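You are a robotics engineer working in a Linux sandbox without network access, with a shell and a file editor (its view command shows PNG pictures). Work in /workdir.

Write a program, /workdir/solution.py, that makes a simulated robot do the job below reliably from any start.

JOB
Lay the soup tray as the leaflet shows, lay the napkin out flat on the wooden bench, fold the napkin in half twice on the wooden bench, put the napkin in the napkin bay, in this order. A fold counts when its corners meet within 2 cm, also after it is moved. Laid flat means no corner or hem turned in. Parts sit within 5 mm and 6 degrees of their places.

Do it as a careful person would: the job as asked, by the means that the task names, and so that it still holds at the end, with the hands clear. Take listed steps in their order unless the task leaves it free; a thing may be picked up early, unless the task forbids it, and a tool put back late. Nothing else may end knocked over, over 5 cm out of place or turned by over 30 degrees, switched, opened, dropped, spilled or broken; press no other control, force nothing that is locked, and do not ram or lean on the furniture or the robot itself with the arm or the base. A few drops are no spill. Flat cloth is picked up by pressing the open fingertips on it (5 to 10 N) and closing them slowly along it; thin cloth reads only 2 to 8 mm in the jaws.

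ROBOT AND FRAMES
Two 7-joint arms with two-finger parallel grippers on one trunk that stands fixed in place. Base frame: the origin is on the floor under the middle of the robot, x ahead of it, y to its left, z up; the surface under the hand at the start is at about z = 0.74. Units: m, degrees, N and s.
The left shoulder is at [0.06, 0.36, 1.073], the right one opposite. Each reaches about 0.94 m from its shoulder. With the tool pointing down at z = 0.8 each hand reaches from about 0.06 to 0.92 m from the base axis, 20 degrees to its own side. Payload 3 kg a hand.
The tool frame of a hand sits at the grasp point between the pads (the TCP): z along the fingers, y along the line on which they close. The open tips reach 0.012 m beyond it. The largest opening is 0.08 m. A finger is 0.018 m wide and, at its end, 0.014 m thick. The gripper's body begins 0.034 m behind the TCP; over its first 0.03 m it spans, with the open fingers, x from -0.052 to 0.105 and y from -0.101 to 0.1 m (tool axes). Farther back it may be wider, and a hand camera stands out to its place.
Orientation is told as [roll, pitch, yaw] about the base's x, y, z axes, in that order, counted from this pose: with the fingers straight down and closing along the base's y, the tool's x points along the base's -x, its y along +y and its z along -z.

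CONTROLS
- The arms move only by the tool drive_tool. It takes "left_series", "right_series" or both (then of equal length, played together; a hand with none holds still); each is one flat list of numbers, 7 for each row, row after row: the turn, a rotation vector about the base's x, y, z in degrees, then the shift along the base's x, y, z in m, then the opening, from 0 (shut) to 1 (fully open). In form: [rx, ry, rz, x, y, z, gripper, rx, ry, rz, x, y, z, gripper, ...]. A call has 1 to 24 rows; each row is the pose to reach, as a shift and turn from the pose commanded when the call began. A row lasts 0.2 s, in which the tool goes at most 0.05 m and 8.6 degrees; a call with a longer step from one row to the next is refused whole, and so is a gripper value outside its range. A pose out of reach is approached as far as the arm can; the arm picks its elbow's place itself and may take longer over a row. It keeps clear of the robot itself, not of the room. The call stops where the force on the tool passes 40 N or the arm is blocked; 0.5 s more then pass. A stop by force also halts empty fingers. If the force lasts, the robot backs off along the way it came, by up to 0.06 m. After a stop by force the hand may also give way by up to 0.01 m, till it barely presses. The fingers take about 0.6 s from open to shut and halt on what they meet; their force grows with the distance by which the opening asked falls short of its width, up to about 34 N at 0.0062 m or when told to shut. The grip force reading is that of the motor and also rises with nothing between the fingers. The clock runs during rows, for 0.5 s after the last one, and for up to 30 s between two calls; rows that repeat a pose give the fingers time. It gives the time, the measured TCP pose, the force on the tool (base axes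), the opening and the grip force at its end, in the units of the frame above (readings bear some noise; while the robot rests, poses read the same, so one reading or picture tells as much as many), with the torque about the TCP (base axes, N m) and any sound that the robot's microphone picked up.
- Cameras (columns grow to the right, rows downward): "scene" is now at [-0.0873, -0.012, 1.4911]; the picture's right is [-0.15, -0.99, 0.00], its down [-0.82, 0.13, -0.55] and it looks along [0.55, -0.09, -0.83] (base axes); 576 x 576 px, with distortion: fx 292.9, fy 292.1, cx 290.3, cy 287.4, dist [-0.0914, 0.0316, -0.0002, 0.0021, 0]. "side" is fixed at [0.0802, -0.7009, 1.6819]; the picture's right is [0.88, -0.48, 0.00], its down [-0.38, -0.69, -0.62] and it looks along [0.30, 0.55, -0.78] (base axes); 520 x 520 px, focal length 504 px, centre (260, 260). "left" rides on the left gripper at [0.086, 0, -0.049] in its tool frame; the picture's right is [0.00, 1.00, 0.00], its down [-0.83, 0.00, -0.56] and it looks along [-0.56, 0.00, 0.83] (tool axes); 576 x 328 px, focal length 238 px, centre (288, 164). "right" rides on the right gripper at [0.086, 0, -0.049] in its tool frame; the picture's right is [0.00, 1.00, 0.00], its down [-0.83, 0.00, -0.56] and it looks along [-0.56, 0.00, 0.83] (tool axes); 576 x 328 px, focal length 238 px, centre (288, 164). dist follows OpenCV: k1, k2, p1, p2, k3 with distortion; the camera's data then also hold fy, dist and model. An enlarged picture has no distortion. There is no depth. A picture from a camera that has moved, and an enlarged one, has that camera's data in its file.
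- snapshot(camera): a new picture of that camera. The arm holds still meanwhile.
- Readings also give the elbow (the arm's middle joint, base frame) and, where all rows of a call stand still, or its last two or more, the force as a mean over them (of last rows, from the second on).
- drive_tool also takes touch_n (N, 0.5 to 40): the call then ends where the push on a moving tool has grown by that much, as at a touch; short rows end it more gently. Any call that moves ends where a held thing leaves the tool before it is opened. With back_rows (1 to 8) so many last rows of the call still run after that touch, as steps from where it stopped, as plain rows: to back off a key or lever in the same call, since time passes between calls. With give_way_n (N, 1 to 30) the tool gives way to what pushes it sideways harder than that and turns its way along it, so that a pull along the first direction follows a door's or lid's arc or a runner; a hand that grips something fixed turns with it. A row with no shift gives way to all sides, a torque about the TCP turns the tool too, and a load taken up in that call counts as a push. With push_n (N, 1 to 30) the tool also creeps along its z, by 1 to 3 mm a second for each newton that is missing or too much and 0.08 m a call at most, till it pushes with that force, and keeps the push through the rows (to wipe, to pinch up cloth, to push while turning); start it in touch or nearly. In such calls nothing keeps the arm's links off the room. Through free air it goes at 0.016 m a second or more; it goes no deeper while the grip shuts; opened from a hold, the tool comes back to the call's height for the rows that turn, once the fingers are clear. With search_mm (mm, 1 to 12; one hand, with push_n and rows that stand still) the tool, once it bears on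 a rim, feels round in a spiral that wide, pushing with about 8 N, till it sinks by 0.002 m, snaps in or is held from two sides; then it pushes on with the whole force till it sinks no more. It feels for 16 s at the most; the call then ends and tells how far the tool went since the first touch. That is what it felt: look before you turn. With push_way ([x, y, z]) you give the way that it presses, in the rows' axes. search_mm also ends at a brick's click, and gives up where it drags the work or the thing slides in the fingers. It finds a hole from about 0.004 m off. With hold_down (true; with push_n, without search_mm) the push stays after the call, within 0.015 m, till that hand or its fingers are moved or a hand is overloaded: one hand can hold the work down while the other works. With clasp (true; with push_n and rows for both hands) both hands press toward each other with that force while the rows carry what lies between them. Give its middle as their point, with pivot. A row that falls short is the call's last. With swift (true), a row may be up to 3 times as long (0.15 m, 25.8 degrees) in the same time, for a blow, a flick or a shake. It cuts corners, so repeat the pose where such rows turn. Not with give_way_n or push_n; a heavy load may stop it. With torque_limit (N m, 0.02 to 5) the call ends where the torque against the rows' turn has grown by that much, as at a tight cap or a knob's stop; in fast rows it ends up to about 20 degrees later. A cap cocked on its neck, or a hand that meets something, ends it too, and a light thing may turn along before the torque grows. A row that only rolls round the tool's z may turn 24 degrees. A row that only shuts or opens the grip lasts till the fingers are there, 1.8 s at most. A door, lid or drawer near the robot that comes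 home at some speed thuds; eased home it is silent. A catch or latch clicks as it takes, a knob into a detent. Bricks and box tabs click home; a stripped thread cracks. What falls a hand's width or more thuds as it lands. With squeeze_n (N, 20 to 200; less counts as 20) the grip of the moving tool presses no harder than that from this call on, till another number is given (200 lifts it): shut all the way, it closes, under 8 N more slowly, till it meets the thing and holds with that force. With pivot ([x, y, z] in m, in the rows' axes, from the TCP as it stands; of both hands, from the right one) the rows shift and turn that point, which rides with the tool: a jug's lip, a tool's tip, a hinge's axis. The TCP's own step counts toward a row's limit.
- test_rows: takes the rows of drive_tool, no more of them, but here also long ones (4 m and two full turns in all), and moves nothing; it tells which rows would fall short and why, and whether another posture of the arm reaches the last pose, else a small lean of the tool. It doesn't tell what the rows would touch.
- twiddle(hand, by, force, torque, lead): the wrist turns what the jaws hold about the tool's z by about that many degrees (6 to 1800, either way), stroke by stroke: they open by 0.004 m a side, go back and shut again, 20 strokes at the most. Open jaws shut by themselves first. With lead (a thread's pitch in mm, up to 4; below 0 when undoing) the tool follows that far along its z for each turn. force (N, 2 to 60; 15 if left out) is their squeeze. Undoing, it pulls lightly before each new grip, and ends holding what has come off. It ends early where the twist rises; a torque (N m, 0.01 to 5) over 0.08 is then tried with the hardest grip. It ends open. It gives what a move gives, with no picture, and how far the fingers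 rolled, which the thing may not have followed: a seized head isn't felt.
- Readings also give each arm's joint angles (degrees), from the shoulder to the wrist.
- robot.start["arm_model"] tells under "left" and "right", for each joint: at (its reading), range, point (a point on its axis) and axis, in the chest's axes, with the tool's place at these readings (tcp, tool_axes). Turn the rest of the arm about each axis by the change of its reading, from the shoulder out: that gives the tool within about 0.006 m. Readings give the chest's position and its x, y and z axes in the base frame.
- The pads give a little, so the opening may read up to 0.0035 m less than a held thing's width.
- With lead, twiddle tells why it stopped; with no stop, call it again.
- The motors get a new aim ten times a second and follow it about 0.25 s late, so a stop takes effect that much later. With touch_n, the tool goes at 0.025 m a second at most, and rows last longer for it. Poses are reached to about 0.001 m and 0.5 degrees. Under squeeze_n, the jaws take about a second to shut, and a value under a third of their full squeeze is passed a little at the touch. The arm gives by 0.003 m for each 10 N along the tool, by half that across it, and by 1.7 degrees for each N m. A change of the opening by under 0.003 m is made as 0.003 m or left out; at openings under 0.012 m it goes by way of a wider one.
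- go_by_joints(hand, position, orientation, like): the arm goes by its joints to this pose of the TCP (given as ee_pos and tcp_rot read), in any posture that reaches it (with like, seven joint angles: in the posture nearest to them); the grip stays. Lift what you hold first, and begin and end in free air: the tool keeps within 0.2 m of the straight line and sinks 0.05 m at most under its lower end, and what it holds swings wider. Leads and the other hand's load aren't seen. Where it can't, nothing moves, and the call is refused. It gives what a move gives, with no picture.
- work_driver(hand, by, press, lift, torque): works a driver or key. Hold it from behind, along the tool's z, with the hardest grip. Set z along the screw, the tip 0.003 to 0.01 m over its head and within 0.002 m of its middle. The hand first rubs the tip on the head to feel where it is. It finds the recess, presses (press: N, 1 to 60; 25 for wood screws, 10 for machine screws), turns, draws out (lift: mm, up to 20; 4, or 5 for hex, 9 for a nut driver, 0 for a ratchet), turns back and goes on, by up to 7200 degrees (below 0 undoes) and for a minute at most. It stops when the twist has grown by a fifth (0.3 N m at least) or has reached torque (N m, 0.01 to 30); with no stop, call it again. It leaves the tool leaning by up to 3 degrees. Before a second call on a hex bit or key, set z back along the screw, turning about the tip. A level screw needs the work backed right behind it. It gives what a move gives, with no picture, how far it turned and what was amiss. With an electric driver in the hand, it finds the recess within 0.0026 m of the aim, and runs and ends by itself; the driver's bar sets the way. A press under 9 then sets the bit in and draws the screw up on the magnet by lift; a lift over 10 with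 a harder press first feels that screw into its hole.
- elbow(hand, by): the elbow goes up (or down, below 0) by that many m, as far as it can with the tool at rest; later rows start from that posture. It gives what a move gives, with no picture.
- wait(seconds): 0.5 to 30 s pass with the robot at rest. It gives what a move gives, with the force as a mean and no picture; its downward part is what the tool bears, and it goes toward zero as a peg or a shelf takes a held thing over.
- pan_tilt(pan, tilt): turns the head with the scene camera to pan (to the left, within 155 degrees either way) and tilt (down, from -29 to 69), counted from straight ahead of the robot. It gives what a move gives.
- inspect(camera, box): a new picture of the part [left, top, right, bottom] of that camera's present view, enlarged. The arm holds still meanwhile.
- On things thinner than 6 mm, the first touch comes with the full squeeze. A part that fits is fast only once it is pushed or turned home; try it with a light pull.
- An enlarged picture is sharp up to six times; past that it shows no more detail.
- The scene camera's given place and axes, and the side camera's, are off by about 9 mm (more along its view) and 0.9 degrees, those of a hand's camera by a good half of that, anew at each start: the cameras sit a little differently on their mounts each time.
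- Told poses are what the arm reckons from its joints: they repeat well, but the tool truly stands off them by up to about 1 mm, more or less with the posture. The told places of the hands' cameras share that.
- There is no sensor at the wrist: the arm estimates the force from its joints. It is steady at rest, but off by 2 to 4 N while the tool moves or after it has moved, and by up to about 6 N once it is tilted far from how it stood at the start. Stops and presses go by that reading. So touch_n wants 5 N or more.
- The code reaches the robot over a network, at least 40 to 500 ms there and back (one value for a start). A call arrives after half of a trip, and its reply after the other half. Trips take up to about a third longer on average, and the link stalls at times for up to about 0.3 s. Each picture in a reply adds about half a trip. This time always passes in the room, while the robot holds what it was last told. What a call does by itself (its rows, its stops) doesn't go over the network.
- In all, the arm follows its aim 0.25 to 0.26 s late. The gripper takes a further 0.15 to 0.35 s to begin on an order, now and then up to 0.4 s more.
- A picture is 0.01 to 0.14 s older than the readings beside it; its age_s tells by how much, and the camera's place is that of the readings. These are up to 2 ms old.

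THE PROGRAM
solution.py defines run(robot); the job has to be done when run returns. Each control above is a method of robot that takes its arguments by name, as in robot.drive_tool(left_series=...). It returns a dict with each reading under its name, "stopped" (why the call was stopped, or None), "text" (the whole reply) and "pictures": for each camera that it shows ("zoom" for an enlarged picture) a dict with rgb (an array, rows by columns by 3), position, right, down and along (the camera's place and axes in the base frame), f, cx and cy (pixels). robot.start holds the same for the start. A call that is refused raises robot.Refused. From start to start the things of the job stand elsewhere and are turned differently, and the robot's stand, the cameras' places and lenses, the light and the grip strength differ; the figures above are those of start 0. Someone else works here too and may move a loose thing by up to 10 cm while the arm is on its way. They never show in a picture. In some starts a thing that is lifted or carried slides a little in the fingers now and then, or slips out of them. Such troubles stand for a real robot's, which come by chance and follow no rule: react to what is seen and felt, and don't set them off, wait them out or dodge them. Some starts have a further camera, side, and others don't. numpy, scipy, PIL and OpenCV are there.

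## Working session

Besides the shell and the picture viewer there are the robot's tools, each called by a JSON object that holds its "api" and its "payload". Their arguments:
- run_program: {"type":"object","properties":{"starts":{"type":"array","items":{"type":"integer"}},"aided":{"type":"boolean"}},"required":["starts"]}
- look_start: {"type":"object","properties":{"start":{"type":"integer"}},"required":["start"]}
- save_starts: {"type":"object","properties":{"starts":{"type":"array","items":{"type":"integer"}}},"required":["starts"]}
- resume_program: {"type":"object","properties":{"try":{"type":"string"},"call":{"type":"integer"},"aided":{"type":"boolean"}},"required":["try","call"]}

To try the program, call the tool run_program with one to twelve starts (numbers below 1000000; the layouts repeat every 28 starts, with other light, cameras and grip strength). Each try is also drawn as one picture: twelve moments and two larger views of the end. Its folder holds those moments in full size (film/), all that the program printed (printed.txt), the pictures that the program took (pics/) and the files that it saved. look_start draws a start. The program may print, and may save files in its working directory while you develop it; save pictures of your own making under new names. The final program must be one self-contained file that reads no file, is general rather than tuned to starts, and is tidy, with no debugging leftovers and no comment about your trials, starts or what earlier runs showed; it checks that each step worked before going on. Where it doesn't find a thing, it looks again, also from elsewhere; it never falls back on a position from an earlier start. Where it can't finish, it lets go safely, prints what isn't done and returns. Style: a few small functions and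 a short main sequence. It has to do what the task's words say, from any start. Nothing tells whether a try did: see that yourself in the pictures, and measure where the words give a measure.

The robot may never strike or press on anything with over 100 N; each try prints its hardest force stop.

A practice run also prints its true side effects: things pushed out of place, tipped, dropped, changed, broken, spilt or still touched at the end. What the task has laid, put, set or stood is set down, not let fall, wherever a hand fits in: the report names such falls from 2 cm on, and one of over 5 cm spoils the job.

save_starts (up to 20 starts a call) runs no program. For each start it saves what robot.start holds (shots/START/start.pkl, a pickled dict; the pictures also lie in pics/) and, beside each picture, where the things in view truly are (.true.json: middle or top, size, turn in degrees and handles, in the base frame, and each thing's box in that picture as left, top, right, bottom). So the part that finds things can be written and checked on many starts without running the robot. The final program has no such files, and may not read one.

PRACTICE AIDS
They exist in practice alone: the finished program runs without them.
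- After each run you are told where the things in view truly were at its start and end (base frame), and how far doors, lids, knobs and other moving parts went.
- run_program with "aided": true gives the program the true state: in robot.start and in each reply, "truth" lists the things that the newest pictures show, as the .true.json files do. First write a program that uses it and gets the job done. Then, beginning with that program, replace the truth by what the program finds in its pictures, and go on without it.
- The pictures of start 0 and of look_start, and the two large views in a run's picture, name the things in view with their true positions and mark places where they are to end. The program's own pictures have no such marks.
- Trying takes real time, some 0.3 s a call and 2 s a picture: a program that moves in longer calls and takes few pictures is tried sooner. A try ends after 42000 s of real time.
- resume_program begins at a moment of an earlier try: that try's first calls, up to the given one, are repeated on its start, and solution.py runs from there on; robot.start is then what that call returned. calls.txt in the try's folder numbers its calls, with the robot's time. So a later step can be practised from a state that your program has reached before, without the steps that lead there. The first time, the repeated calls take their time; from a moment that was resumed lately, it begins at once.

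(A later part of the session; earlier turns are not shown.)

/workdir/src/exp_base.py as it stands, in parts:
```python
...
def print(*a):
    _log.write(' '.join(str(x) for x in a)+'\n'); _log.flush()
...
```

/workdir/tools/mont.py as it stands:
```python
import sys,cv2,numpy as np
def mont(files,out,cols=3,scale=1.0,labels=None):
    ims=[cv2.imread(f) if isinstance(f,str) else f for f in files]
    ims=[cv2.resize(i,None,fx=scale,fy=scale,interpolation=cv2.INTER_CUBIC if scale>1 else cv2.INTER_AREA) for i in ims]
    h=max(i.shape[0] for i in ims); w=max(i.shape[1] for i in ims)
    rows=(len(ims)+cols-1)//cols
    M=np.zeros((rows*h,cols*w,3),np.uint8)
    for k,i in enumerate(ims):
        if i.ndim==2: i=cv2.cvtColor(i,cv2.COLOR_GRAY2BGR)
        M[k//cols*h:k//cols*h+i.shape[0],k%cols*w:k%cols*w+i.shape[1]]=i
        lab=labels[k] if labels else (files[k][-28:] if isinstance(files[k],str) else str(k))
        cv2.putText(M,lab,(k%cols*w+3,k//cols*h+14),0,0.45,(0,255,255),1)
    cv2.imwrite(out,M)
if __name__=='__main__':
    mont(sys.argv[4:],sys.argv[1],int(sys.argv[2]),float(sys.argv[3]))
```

View /workdir/view/a.png

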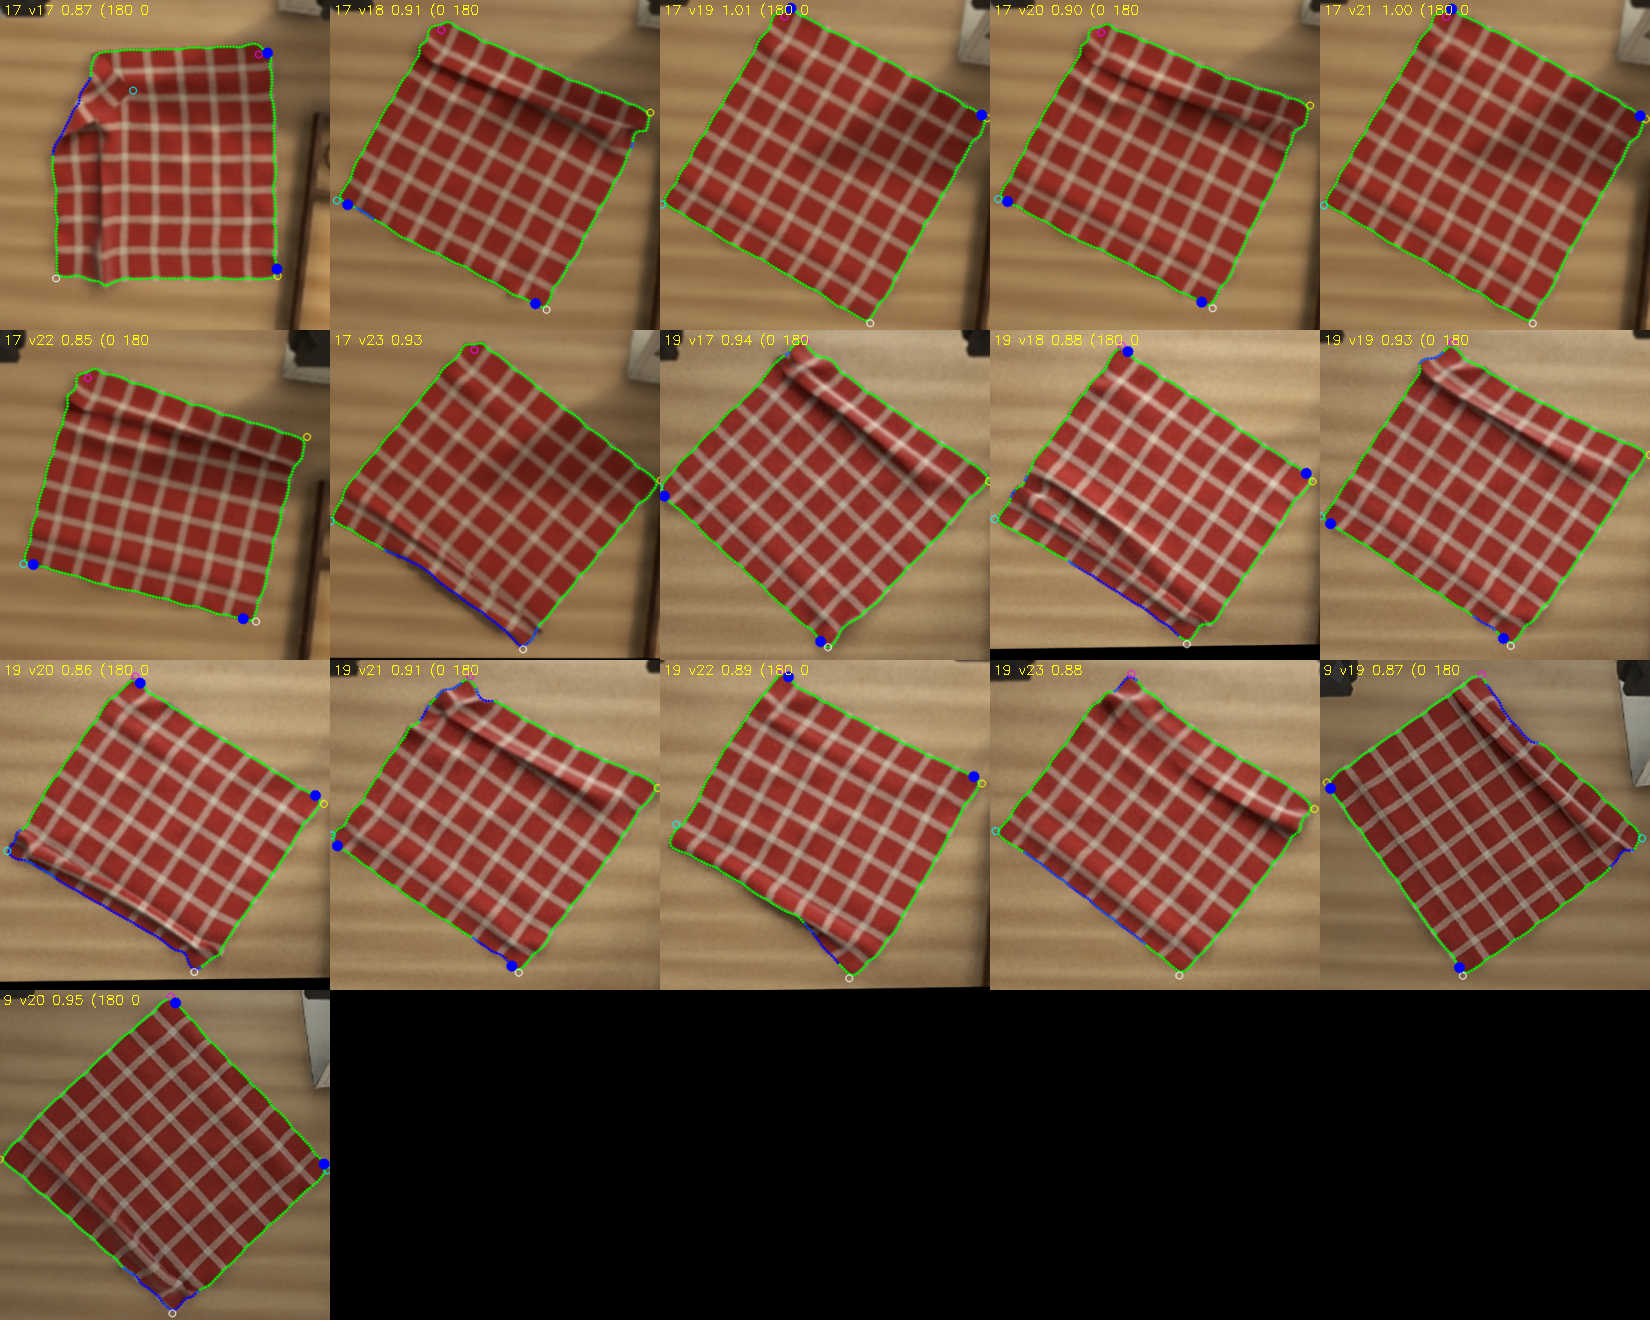

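```bash
cd /workdir && cat > dev/t19.py <<'E'
import sys,re,glob
rows=[]
for d in sorted(glob.glob('/workdir/runs/%s_start*'%sys.argv[1]),key=lambda d:int(d.split('start')[-1])):
    L=open(d+'/log.txt').read().splitlines()
    for i,l in enumerate(L):
        if l.startswith('variant') and float(l.split()[3])>0.128:
            ch=[x for x in L[:i] if x.startswith('choice')][-1]; en=[x for x in L[:i] if x.startswith('ends')][-1]
            pin=[x for x in L[:i] if x.startswith('  pinched')][-1]
            off=[x for x in L[i:i+30] if x.startswith('  OFF')][:1]
            nx=[x for x in L[i:] if x.startswith(' sheet')][:1]
            side=re.search(r'\] (\S+) (\S+) ',en)
            rows.append((l.split()[1:3],d.split('start')[-1],l.split()[3],'L%s s%s'%(side[1],side[2]),pin.split(')')[0][10:],off and off[0][6:],nx and nx[0].split()[1]+' '+nx[0].split()[3]))
for r in sorted(rows,key=lambda r:r[0]): print(*r)
E
python dev/t19.py 072
```

```text
['0', '0'] 4 0.1409 L50 s-1 (0.0019 0.0022 (((-39 2 1)) ((5 5 0))) v21 0.930
['0', '0'] 6 0.139 L60 s1 (0.0015 0.0022 (((-43 -4 10)) ((-30 20 0))) v19 0.938
['0', '0'] 6 0.1318 L60 s1 (0.0018 0.002 (((12 -11 1)) ((-31 7 0))) v23 0.948
['0', '0'] 9 0.1412 L50 s1 (0.0022 0.0019 (((6 0 0)) ((9 5 1))) v20 0.954
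['0', '0'] 14 0.1364 L40 s-1 (0.0019 0.0019 (((5 10 1)) ((6 2 0))) v20 0.978
['0', '0'] 17 0.1416 L60 s1 (0.0021 0.0014 (((5 5 0)) ((7 0 0))) v19 1.006
['0', '0'] 17 0.1431 L60 s1 (0.0021 0.0018 (((6 1 0)) ((23 15 1))) v23 0.933
['0', '0'] 19 0.1371 L60 s1 (0.0023 0.0023 (((-5 4 0)) ((7 9 1))) v20 0.865
['0', '0.006'] 2 0.1358 L60 s-1 (0.002 0.0017 (((7 0 0)) ((5 -4 1))) v19 0.958
['0', '0.006'] 4 0.1358 L50 s-1 (0.0019 0.0019 (((9 6 0)) ((7 -7 3))) v23 1.007
['0', '0.006'] 6 0.1293 L60 s1 (0.002 0.002 (((-12 8 0)) ((-32 3 0))) v21 0.964
['0', '0.006'] 8 0.142 L50 s1 (0.0022 0.002 (((7 0 0)) ((-13 20 0))) v23 0.952
['0', '0.006'] 9 0.1451 L50 s1 (0.0019 0.0019 (((-36 2 1)) ((-4 15 0))) v18 0.986
['0', '0.006'] 9 0.1422 L50 s1 (0.0019 0.0022 (((-37 0 1)) ((7 3 0))) v22 0.966
['0', '0.006'] 14 0.1419 L40 s-1 (0.0019 0.0019 (((8 0 0)) ((9 0 1))) v22 0.994
['0', '0.006'] 17 0.1284 L70 s1 (0.0038 0.0021 (((-9 -48 21)) ((-5 -6 0))) v15 0.776
['0', '0.006'] 17 0.1428 L60 s1 (0.0021 0.0014 (((7 1 0)) ((4 -1 0))) v21 1.003
['0', '0.006'] 19 0.1391 L60 s1 (0.0023 0.0023 (((-11 3 0)) ((6 15 1))) v18 0.877
['0', '0.006'] 19 0.142 L60 s1 (0.0023 0.0023 (((-67 1 0)) ((5 12 0))) v22 0.885
['0.02', '0'] 2 0.1374 L60 s1 (0.002 0.0017 (((2 25 35)) ((-5 47 0) (-53 -54 2))) v13 0.434
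['0.02', '0'] 4 0.1429 L70 s1 (0.0016 0.0014 (((12 -17 1)) ((-36 0 1))) v22 0.974
['0.02', '0'] 6 0.1318 L60 s-1 (0.0022 0.0015 (((11 2 3)) ((-22 -14 8))) v20 0.854
['0.02', '0'] 8 0.134 L50 s-1 (0.0016 0.002 (((-13 2 1)) ((12 -8 1))) v22 0.838
['0.02', '0'] 9 0.1393 L50 s-1 (0.0022 0.0015 (((14 4 1)) ((-32 2 1))) v17 0.899
['0.02', '0'] 9 0.1424 L50 s-1 (0.0022 0.0019 (((-13 -11 0)) ((-32 1 1))) v21 0.869
['0.02', '0'] 14 0.139 L40 s1 (0.0019 0.0019 (((-7 0 1)) ((-2 0 0))) v21 0.832
['0.02', '0'] 17 0.1416 L70 s-1 (0.0018 0.0018 (((-30 -16 0)) ((-29 4 3))) v20 0.901
['0.02', '0'] 19 0.1455 L60 s-1 (0.0015 0.0023 (((20 -20 10)) ((-10 -5 0))) v17 0.936
['0.02', '0'] 19 0.1355 L60 s-1 (0.0023 0.0023 (((-2 -10 1)) ((-9 -4 0))) v21 0.909
['0.02', '0.006'] 2 0.1418 L70 s-1 (0.002 0.0017 (((9 -3 8)) ((-12 -2 1))) v20 0.862
['0.02', '0.006'] 4 0.1352 L80 s1 (0.0019 0.0011 (((-15 3 0)) ((0 -5 0))) v19 0.846
['0.02', '0.006'] 6 0.1305 L90 s-1 (0.0022 0.002 (((12 -5 2)) ((-11 -11 0))) v18 0.861
['0.02', '0.006'] 6 0.1287 L60 s-1 (0.002 0.002 (((-18 0 8)) ((10 -18 5))) v22 0.787
['0.02', '0.006'] 9 0.1395 L50 s-1 (0.0022 0.0019 (((8 -8 1)) ((-36 0 1))) v19 0.872
['0.02', '0.006'] 17 0.1405 L70 s-1 (0.0018 0.0018 (((-24 -16 0)) ((-33 1 1))) v18 0.911
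['0.02', '0.006'] 17 0.1415 L70 s-1 (0.0018 0.0018 (((-27 -16 0)) ((11 6 1))) v22 0.848
['0.02', '0.006'] 19 0.1392 L60 s-1 (0.0023 0.0019 (((-12 -5 1)) ((-8 2 0))) v19 0.926
['0.02', '0.006'] 19 0.1438 L60 s-1 (0.0023 0.003 (((0 -4 0)) ((-32 20 1))) v23 0.880
```

```bash
cd /workdir && cat > dev/t20.py <<'E'
import sys,re,glob,numpy as np
from scipy.spatial.transform import Rotation as Rot
DOWN=np.diag([-1.,1,-1])
def parse(l):
    out={}
    for m in re.finditer(r'\(([lr]) \[(.*?)\] \[(.*?)\] err (\S+) \[(.*?)\] (\S+) (\S+)\)',l):
        out[m[1]]=(np.array(m[2].split(),float),Rot.from_euler('xyz',np.array(m[3].split(),float),degrees=True).as_matrix()@DOWN,np.array(m[5].split(),float),float(m[6]),float(m[7]))
    return out
for d in sorted(glob.glob('/workdir/runs/%s_start*'%sys.argv[1]),key=lambda d:int(d.split('start')[-1])):
    L=open(d+'/log.txt').read().splitlines()
    for i,l in enumerate(L):
        if l.startswith('  opened'):
            prev=[x for x in L[:i] if x.startswith(('variant','fold 1'))][-1]
            if prev.startswith('variant') and (float(prev.split()[3])<0.128 or float(prev.split()[1])>0): continue
            en=[x for x in L[:i] if x.startswith(('ends','fold 1'))][-1]
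            line,side=map(float,re.findall(r'\] (\S+) (\S+) ',en)[-1]); way=np.radians(line+90*side); w=np.array([np.cos(way),np.sin(way),0])
            gos=[parse(x) for x in L[:i] if x.startswith('  go')][-2:]
            nx=[x for x in L[i:] if x.startswith(' sheet')][0]
            s=''
            for h in 'lr':
                s+=' | '+h
                for g in gos:
                    p,R,f,wd,gf=g[h]; y=R[:,1]*np.sign(R[:,1]@w)
                    s+=' z%.1f t%+.2f F%4.1f Fo%+4.1f'%((p[2]+0.012*R[2,2]-.74)*1000,np.degrees(np.arcsin(y[2])),f[2],f@w)
                s+=' ln%d'%np.degrees(np.arcsin(abs(R[2,0])))
            print(d.split('start')[-1].rjust(2),prev[:4],'L%d s%+d'%(line,side),s,L[i+1][6:].replace('(((','(').replace(')))',')').replace(')) ((','|'),nx.split()[1],nx.split()[3][:4],nx.split(' d ')[1].split(']')[0][1:19].replace(' ',''))
E
python dev/t20.py 072
```

```text
 2 vari L60 s-1  | l z1.6 t+0.40 F 8.6 Fo-2.9 z1.3 t+0.10 F 8.0 Fo-3.0 ln0 | r z1.9 t+0.30 F 8.8 Fo+1.1 z1.5 t+0.40 F 9.7 Fo-1.9 ln0 (7 0 0|5 -4 1) v19 0.95 244,261,294,299
 2 fold L90 s-1  | l z1.9 t+0.20 F 9.0 Fo-1.4 z2.1 t+0.20 F 7.8 Fo-2.3 ln0 | r z1.8 t+0.20 F 8.2 Fo-0.1 z1.6 t-0.00 F11.3 Fo-1.5 ln0 (7 3 1) (9 -6 0|4 5 0) (8 0 1) v29 0.51 5,294,14,304,2
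 4 vari L50 s-1  | l z2.6 t+0.10 F 9.3 Fo-3.3 z2.3 t-0.40 F 9.0 Fo-3.5 ln0 | r z1.6 t-0.00 F 8.9 Fo-1.0 z1.6 t-0.00 F 8.8 Fo-2.6 ln0 (-39 2 1|5 5 0) v21 0.93 294,297,300,250
 4 vari L50 s-1  | l z1.7 t+0.30 F 8.0 Fo-0.4 z1.7 t+0.00 F 8.7 Fo-2.8 ln0 | r z2.0 t+0.10 F 8.4 Fo+0.2 z1.6 t+0.00 F 8.9 Fo-2.8 ln0 (9 6 0|7 -7 3) v23 1.00 306,298,293,301
 4 fold L90 s-1  | l z2.8 t+0.20 F 9.2 Fo-0.6 z2.4 t-0.20 F 8.5 Fo-1.2 ln0 | r z2.9 t+0.20 F 8.4 Fo-2.1 z2.6 t-0.30 F 8.2 Fo-2.9 ln0 (-3 -9 1) (-35 -2 1|4 9 1) (-73 18 1) v28 0.51 288,77,292,21,
 6 vari L60 s+1  | l z2.0 t-0.20 F 9.2 Fo+3.5 z1.6 t-0.60 F 8.1 Fo-2.8 ln0 | r z2.0 t-0.10 F 8.8 Fo+0.2 z1.6 t+0.40 F 9.0 Fo-1.1 ln0 (-43 -4 10|-30 20 0) v19 0.93 255,274,282,293
 6 vari L60 s+1  | l z2.0 t-0.10 F10.1 Fo+1.5 z2.0 t-0.10 F10.0 Fo-2.0 ln0 | r z1.9 t+0.10 F 8.9 Fo+1.2 z1.6 t+0.20 F 7.9 Fo-1.6 ln0 (-12 8 0|-32 3 0) v21 0.96 264,280,289,297
 6 vari L60 s+1  | l z2.2 t-0.20 F10.0 Fo+2.3 z1.9 t+0.30 F 9.6 Fo-4.2 ln0 | r z1.9 t+0.40 F 8.8 Fo-0.3 z1.6 t+0.40 F 9.9 Fo-2.5 ln0 (12 -11 1|-31 7 0) v23 0.94 264,263,282,298
 8 vari L50 s+1  | l z1.6 t-0.00 F 9.0 Fo+0.3 z1.6 t+0.00 F 8.4 Fo-3.1 ln0 | r z1.8 t+0.10 F 8.2 Fo+1.0 z1.8 t+0.10 F 8.8 Fo-2.3 ln0 (7 0 0|-13 20 0) v23 0.95 257,290,293,301
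 9 vari L50 s+1  | l z2.1 t+0.10 F10.2 Fo+1.7 z1.8 t-0.40 F 8.6 Fo-2.8 ln0 | r z1.7 t+0.10 F 8.8 Fo-0.0 z1.4 t-0.10 F 9.5 Fo-2.4 ln0 (-36 2 1|-4 15 0) v18 0.98 277,298,303,303
 9 vari L50 s+1  | l z1.8 t+0.20 F 8.4 Fo+0.7 z1.3 t-0.10 F 9.1 Fo-4.9 ln0 | r z2.5 t+0.00 F 8.7 Fo+1.3 z2.1 t+0.30 F 8.2 Fo-3.1 ln0 (6 0 0|9 5 1) v20 0.95 301,297,268,295
 9 vari L50 s+1  | l z1.9 t+0.20 F 8.9 Fo+0.9 z1.7 t-0.30 F 8.8 Fo-2.9 ln0 | r z1.8 t+0.20 F 8.7 Fo+1.3 z1.7 t+0.10 F 8.8 Fo-2.5 ln0 (-37 0 1|7 3 0) v22 0.96 279,300,292,298
 9 fold L90 s+1  | l z2.4 t-0.20 F 9.8 Fo+1.3 z2.2 t-0.30 F 9.4 Fo-3.1 ln0 | r z2.4 t+0.20 F 8.1 Fo-0.5 z2.3 t+0.10 F 8.0 Fo-4.7 ln0 (0 8 1) (-1 15 2|-6 15 1) (27 8 1) v27 0.49 5,294,34,289,2
14 vari L40 s-1  | l z1.3 t+0.40 F 8.3 Fo-2.1 z1.3 t+0.00 F 9.8 Fo-3.5 ln0 | r z2.0 t+0.10 F 8.3 Fo+1.5 z1.4 t-0.10 F 8.9 Fo-2.4 ln0 (5 10 1|6 2 0) v20 0.97 291,291,299,296
14 vari L40 s-1  | l z1.9 t+0.20 F 8.5 Fo-2.3 z1.8 t+0.00 F 9.7 Fo-2.4 ln0 | r z1.7 t+0.10 F10.3 Fo+0.6 z1.6 t-0.10 F 8.5 Fo-4.6 ln0 (8 0 0|9 0 1) v22 0.99 304,289,296,302
14 fold L90 s+1  | l z2.8 t+0.20 F10.6 Fo+1.9 z2.7 t-0.40 F 8.6 Fo-2.9 ln0 | r z2.2 t+0.00 F 8.9 Fo+1.4 z1.9 t+0.00 F10.7 Fo-1.2 ln0 (-1 3 0) (-10 9 1|0 -9 2) (3 14 1) v27 0.49 22,290,12,304,
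17 vari L70 s+1  | l z2.6 t-0.10 F 8.9 Fo+1.8 z2.2 t+0.10 F 9.5 Fo-2.7 ln0 | r z3.8 t-0.00 F 6.5 Fo-0.9 z1.8 t-0.20 F 9.6 Fo-3.5 ln0 (-9 -48 21|-5 -6 0) v15 0.77 266,121,217,223
17 vari L60 s+1  | l z1.8 t-0.00 F 9.4 Fo+1.5 z1.9 t-0.10 F 9.8 Fo-1.4 ln0 | r z1.7 t+0.10 F 8.0 Fo+0.2 z1.4 t+0.10 F 9.4 Fo-3.5 ln0 (5 5 0|7 0 0) v19 1.00 288,285,305,301
17 vari L60 s+1  | l z1.7 t-0.00 F 9.2 Fo-1.0 z1.6 t+0.00 F 6.3 Fo-1.4 ln0 | r z1.7 t-0.00 F 8.2 Fo-1.4 z1.3 t+0.00 F 8.6 Fo-2.2 ln0 (7 1 0|4 -1 0) v21 1.00 285,286,305,297
17 vari L60 s+1  | l z1.7 t-0.10 F 8.6 Fo+2.8 z1.9 t-0.10 F 8.6 Fo-2.2 ln0 | r z7.9 t+0.20 F 8.0 Fo-1.5 z1.9 t+0.30 F 8.5 Fo-3.5 ln0 (6 1 0|23 15 1) v23 0.93 289,285,294,277
18 fold L90 s-1  | l z2.2 t+0.30 F10.4 Fo-1.7 z2.2 t+0.10 F 8.4 Fo-1.5 ln0 | r z3.1 t+0.20 F 8.4 Fo+0.1 z2.5 t-0.00 F 9.0 Fo-1.9 ln0 (10 3 1) (8 -10 1|6 1 1) (-26 -5 1) v21 0.50 293,15,300,32,
19 vari L60 s+1  | l z2.0 t-0.30 F 9.6 Fo+2.5 z1.8 t-0.60 F 7.8 Fo-1.4 ln0 | r z2.1 t+0.30 F 7.2 Fo+1.4 z1.6 t+0.60 F10.0 Fo-1.8 ln0 (-11 3 0|6 15 1) v18 0.87 298,274,292,262
19 vari L60 s+1  | l z1.8 t+0.20 F 9.9 Fo+1.4 z1.5 t-0.00 F 8.4 Fo-2.3 ln0 | r z1.6 t-0.00 F 8.8 Fo+0.1 z1.5 t+0.20 F 7.0 Fo+1.7 ln0 (-5 4 0|7 9 1) v20 0.86 290,275,283,270
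19 vari L60 s+1  | l z2.0 t-0.00 F 9.6 Fo-0.7 z1.5 t-0.50 F 7.6 Fo-0.6 ln0 | r z1.0 t+0.00 F10.8 Fo+1.8 z1.2 t+0.00 F 8.0 Fo-1.8 ln0 (-67 1 0|5 12 0) v22 0.88 292,238,295,300
```

```bash
cd /workdir && ls runs/068_start*/s*.jpg 2>/dev/null | wc -l; ls runs/068_start15/ | head -40; ls runs/060_start6/*.jpg 2>/dev/null | head -5; python dev/t20.py 068 | cut -c1-230
```

```text
90
bench.pkl
calls.txt
film
film.png
log.txt
pics
printed.txt
s001_opened_l.jpg
s001_opened_r.jpg
s002_opened_l.jpg
s002_opened_r.jpg
s003_opened_l.jpg
s003_opened_r.jpg
s004_face_l.jpg
s005_turned_l.jpg
s006_face_l.jpg
s007_in_bay_l.jpg
solution.py
view001.pkl
view002.pkl
view003.pkl
view004.pkl
view005.pkl
view006.pkl
view007.pkl
view008.pkl
view009.pkl
view010.pkl
view011.pkl
view012.pkl
view013.pkl
view014.pkl
view015.pkl
view016.pkl
view017.pkl
view018.pkl
view019.pkl
view020.pkl
view021.pkl
view022.pkl
runs/060_start6/s001_low_l.jpg
runs/060_start6/s001_low_r.jpgTraceback (most recent call last):
  File "/workdir/dev/t20.py", line 13, in <module>
    prev=[x for x in L[:i] if x.startswith(('variant','fold 1'))][-1]
         ~~~~~~~~~~~~~~~~~~~~~~~~~~~~~~~~~~~~~~~~~~~~~~~~~~~~~~~~^^^^
IndexError: list index out of range
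```

```bash
cd /workdir && for d in runs/068_start*; do s=${d##*start}; grep -A1 "^  opened" $d/log.txt | grep OFF | nl | sed "s/^ */$s /" | tr -d '()' | tr '\n' ';'; echo; done | cut -c1-420
```

```text
0 1	  OFF -31 -66 5 -2 -39 1 -31 84 5;0 2	  OFF 0 -13 0 2 11 22;0 3	  OFF -22 40 2 -2 -2 1;0 4	  OFF 9 -1 0 -38 16 2;0 5	  OFF -18 1 14 -70 0 0;0 6	  OFF 9 -2 0 8 3 2;
1 1	  OFF -31 14 1 0 -6 1;1 2	  OFF -10 16 1 -26 0 1;

12 1	  OFF -24 60 7 -40 6 9;12 2	  OFF -40 75 5 ;12 3	  OFF -21 0 3 -19 -9 2;12 4	  OFF -30 1 1 11 -4 2;12 5	  OFF 8 -2 1 10 4 0 4 0 0 -11 -8 1;
13 1	  OFF  0 18 0;13 2	  OFF  -1 -10 1;
15 1	  OFF  -71 9 1;15 2	  OFF 6 10 1 8 2 0;15 3	  OFF -2 2 0 9 0 5 -5 -3 1 7 4 0;
21 1	  OFF 12 -27 13 ;21 2	  OFF -76 -13 0 -50 -4 12;21 3	  OFF -29 -19 4 -88 -14 3;21 4	  OFF -12 8 5 -41 0 0;
23 1	  OFF -15 -2 27 ;23 2	  OFF -57 11 0 -97 -3 1;23 3	  OFF -19 -5 0 -36 -6 3;
25 1	  OFF -31 -6 0 -26 -50 1;25 2	  OFF  ;25 3	  OFF  -72 1 1;
3 1	  OFF -54 0 0 -88 18 0;3 2	  OFF 8 0 0 -12 -13 1;3 3	  OFF 11 9 1 3 1 0;3 4	  OFF 10 33 1 3 -4 0;3 5	  OFF 5 57 10 -69 -28 1;
5 1	  OFF -1 -4 0 -74 -6 9;5 2	  OFF -26 14 1 -72 0 0;5 3	  OFF -25 43 2 2 3 0;
6 1	  OFF -21 4 1 8 6 0;6 2	  OFF -36 70 1 14 3 1;6 3	  OFF 19 9 24 3 -13 1;6 4	  OFF -4 3 0 9 0 1;6 5	  OFF -13 -8 0 -37 -2 1;
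```

```bash
cd /workdir && python tools/mont.py view/a.png 3 1.0 runs/068_start0/s004_opened_r.jpg runs/068_start0/s006_opened_r.jpg runs/068_start0/s006_opened_l.jpg runs/068_start12/s004_opened_l.jpg runs/068_start6/s005_opened_r.jpg runs/068_start21/s004_opened_r.jpg runs/068_start23/s003_opened_r.jpg runs/068_start1/s002_opened_r.jpg runs/068_start0/s005_opened_r.jpg
```

```text
(no output)
```

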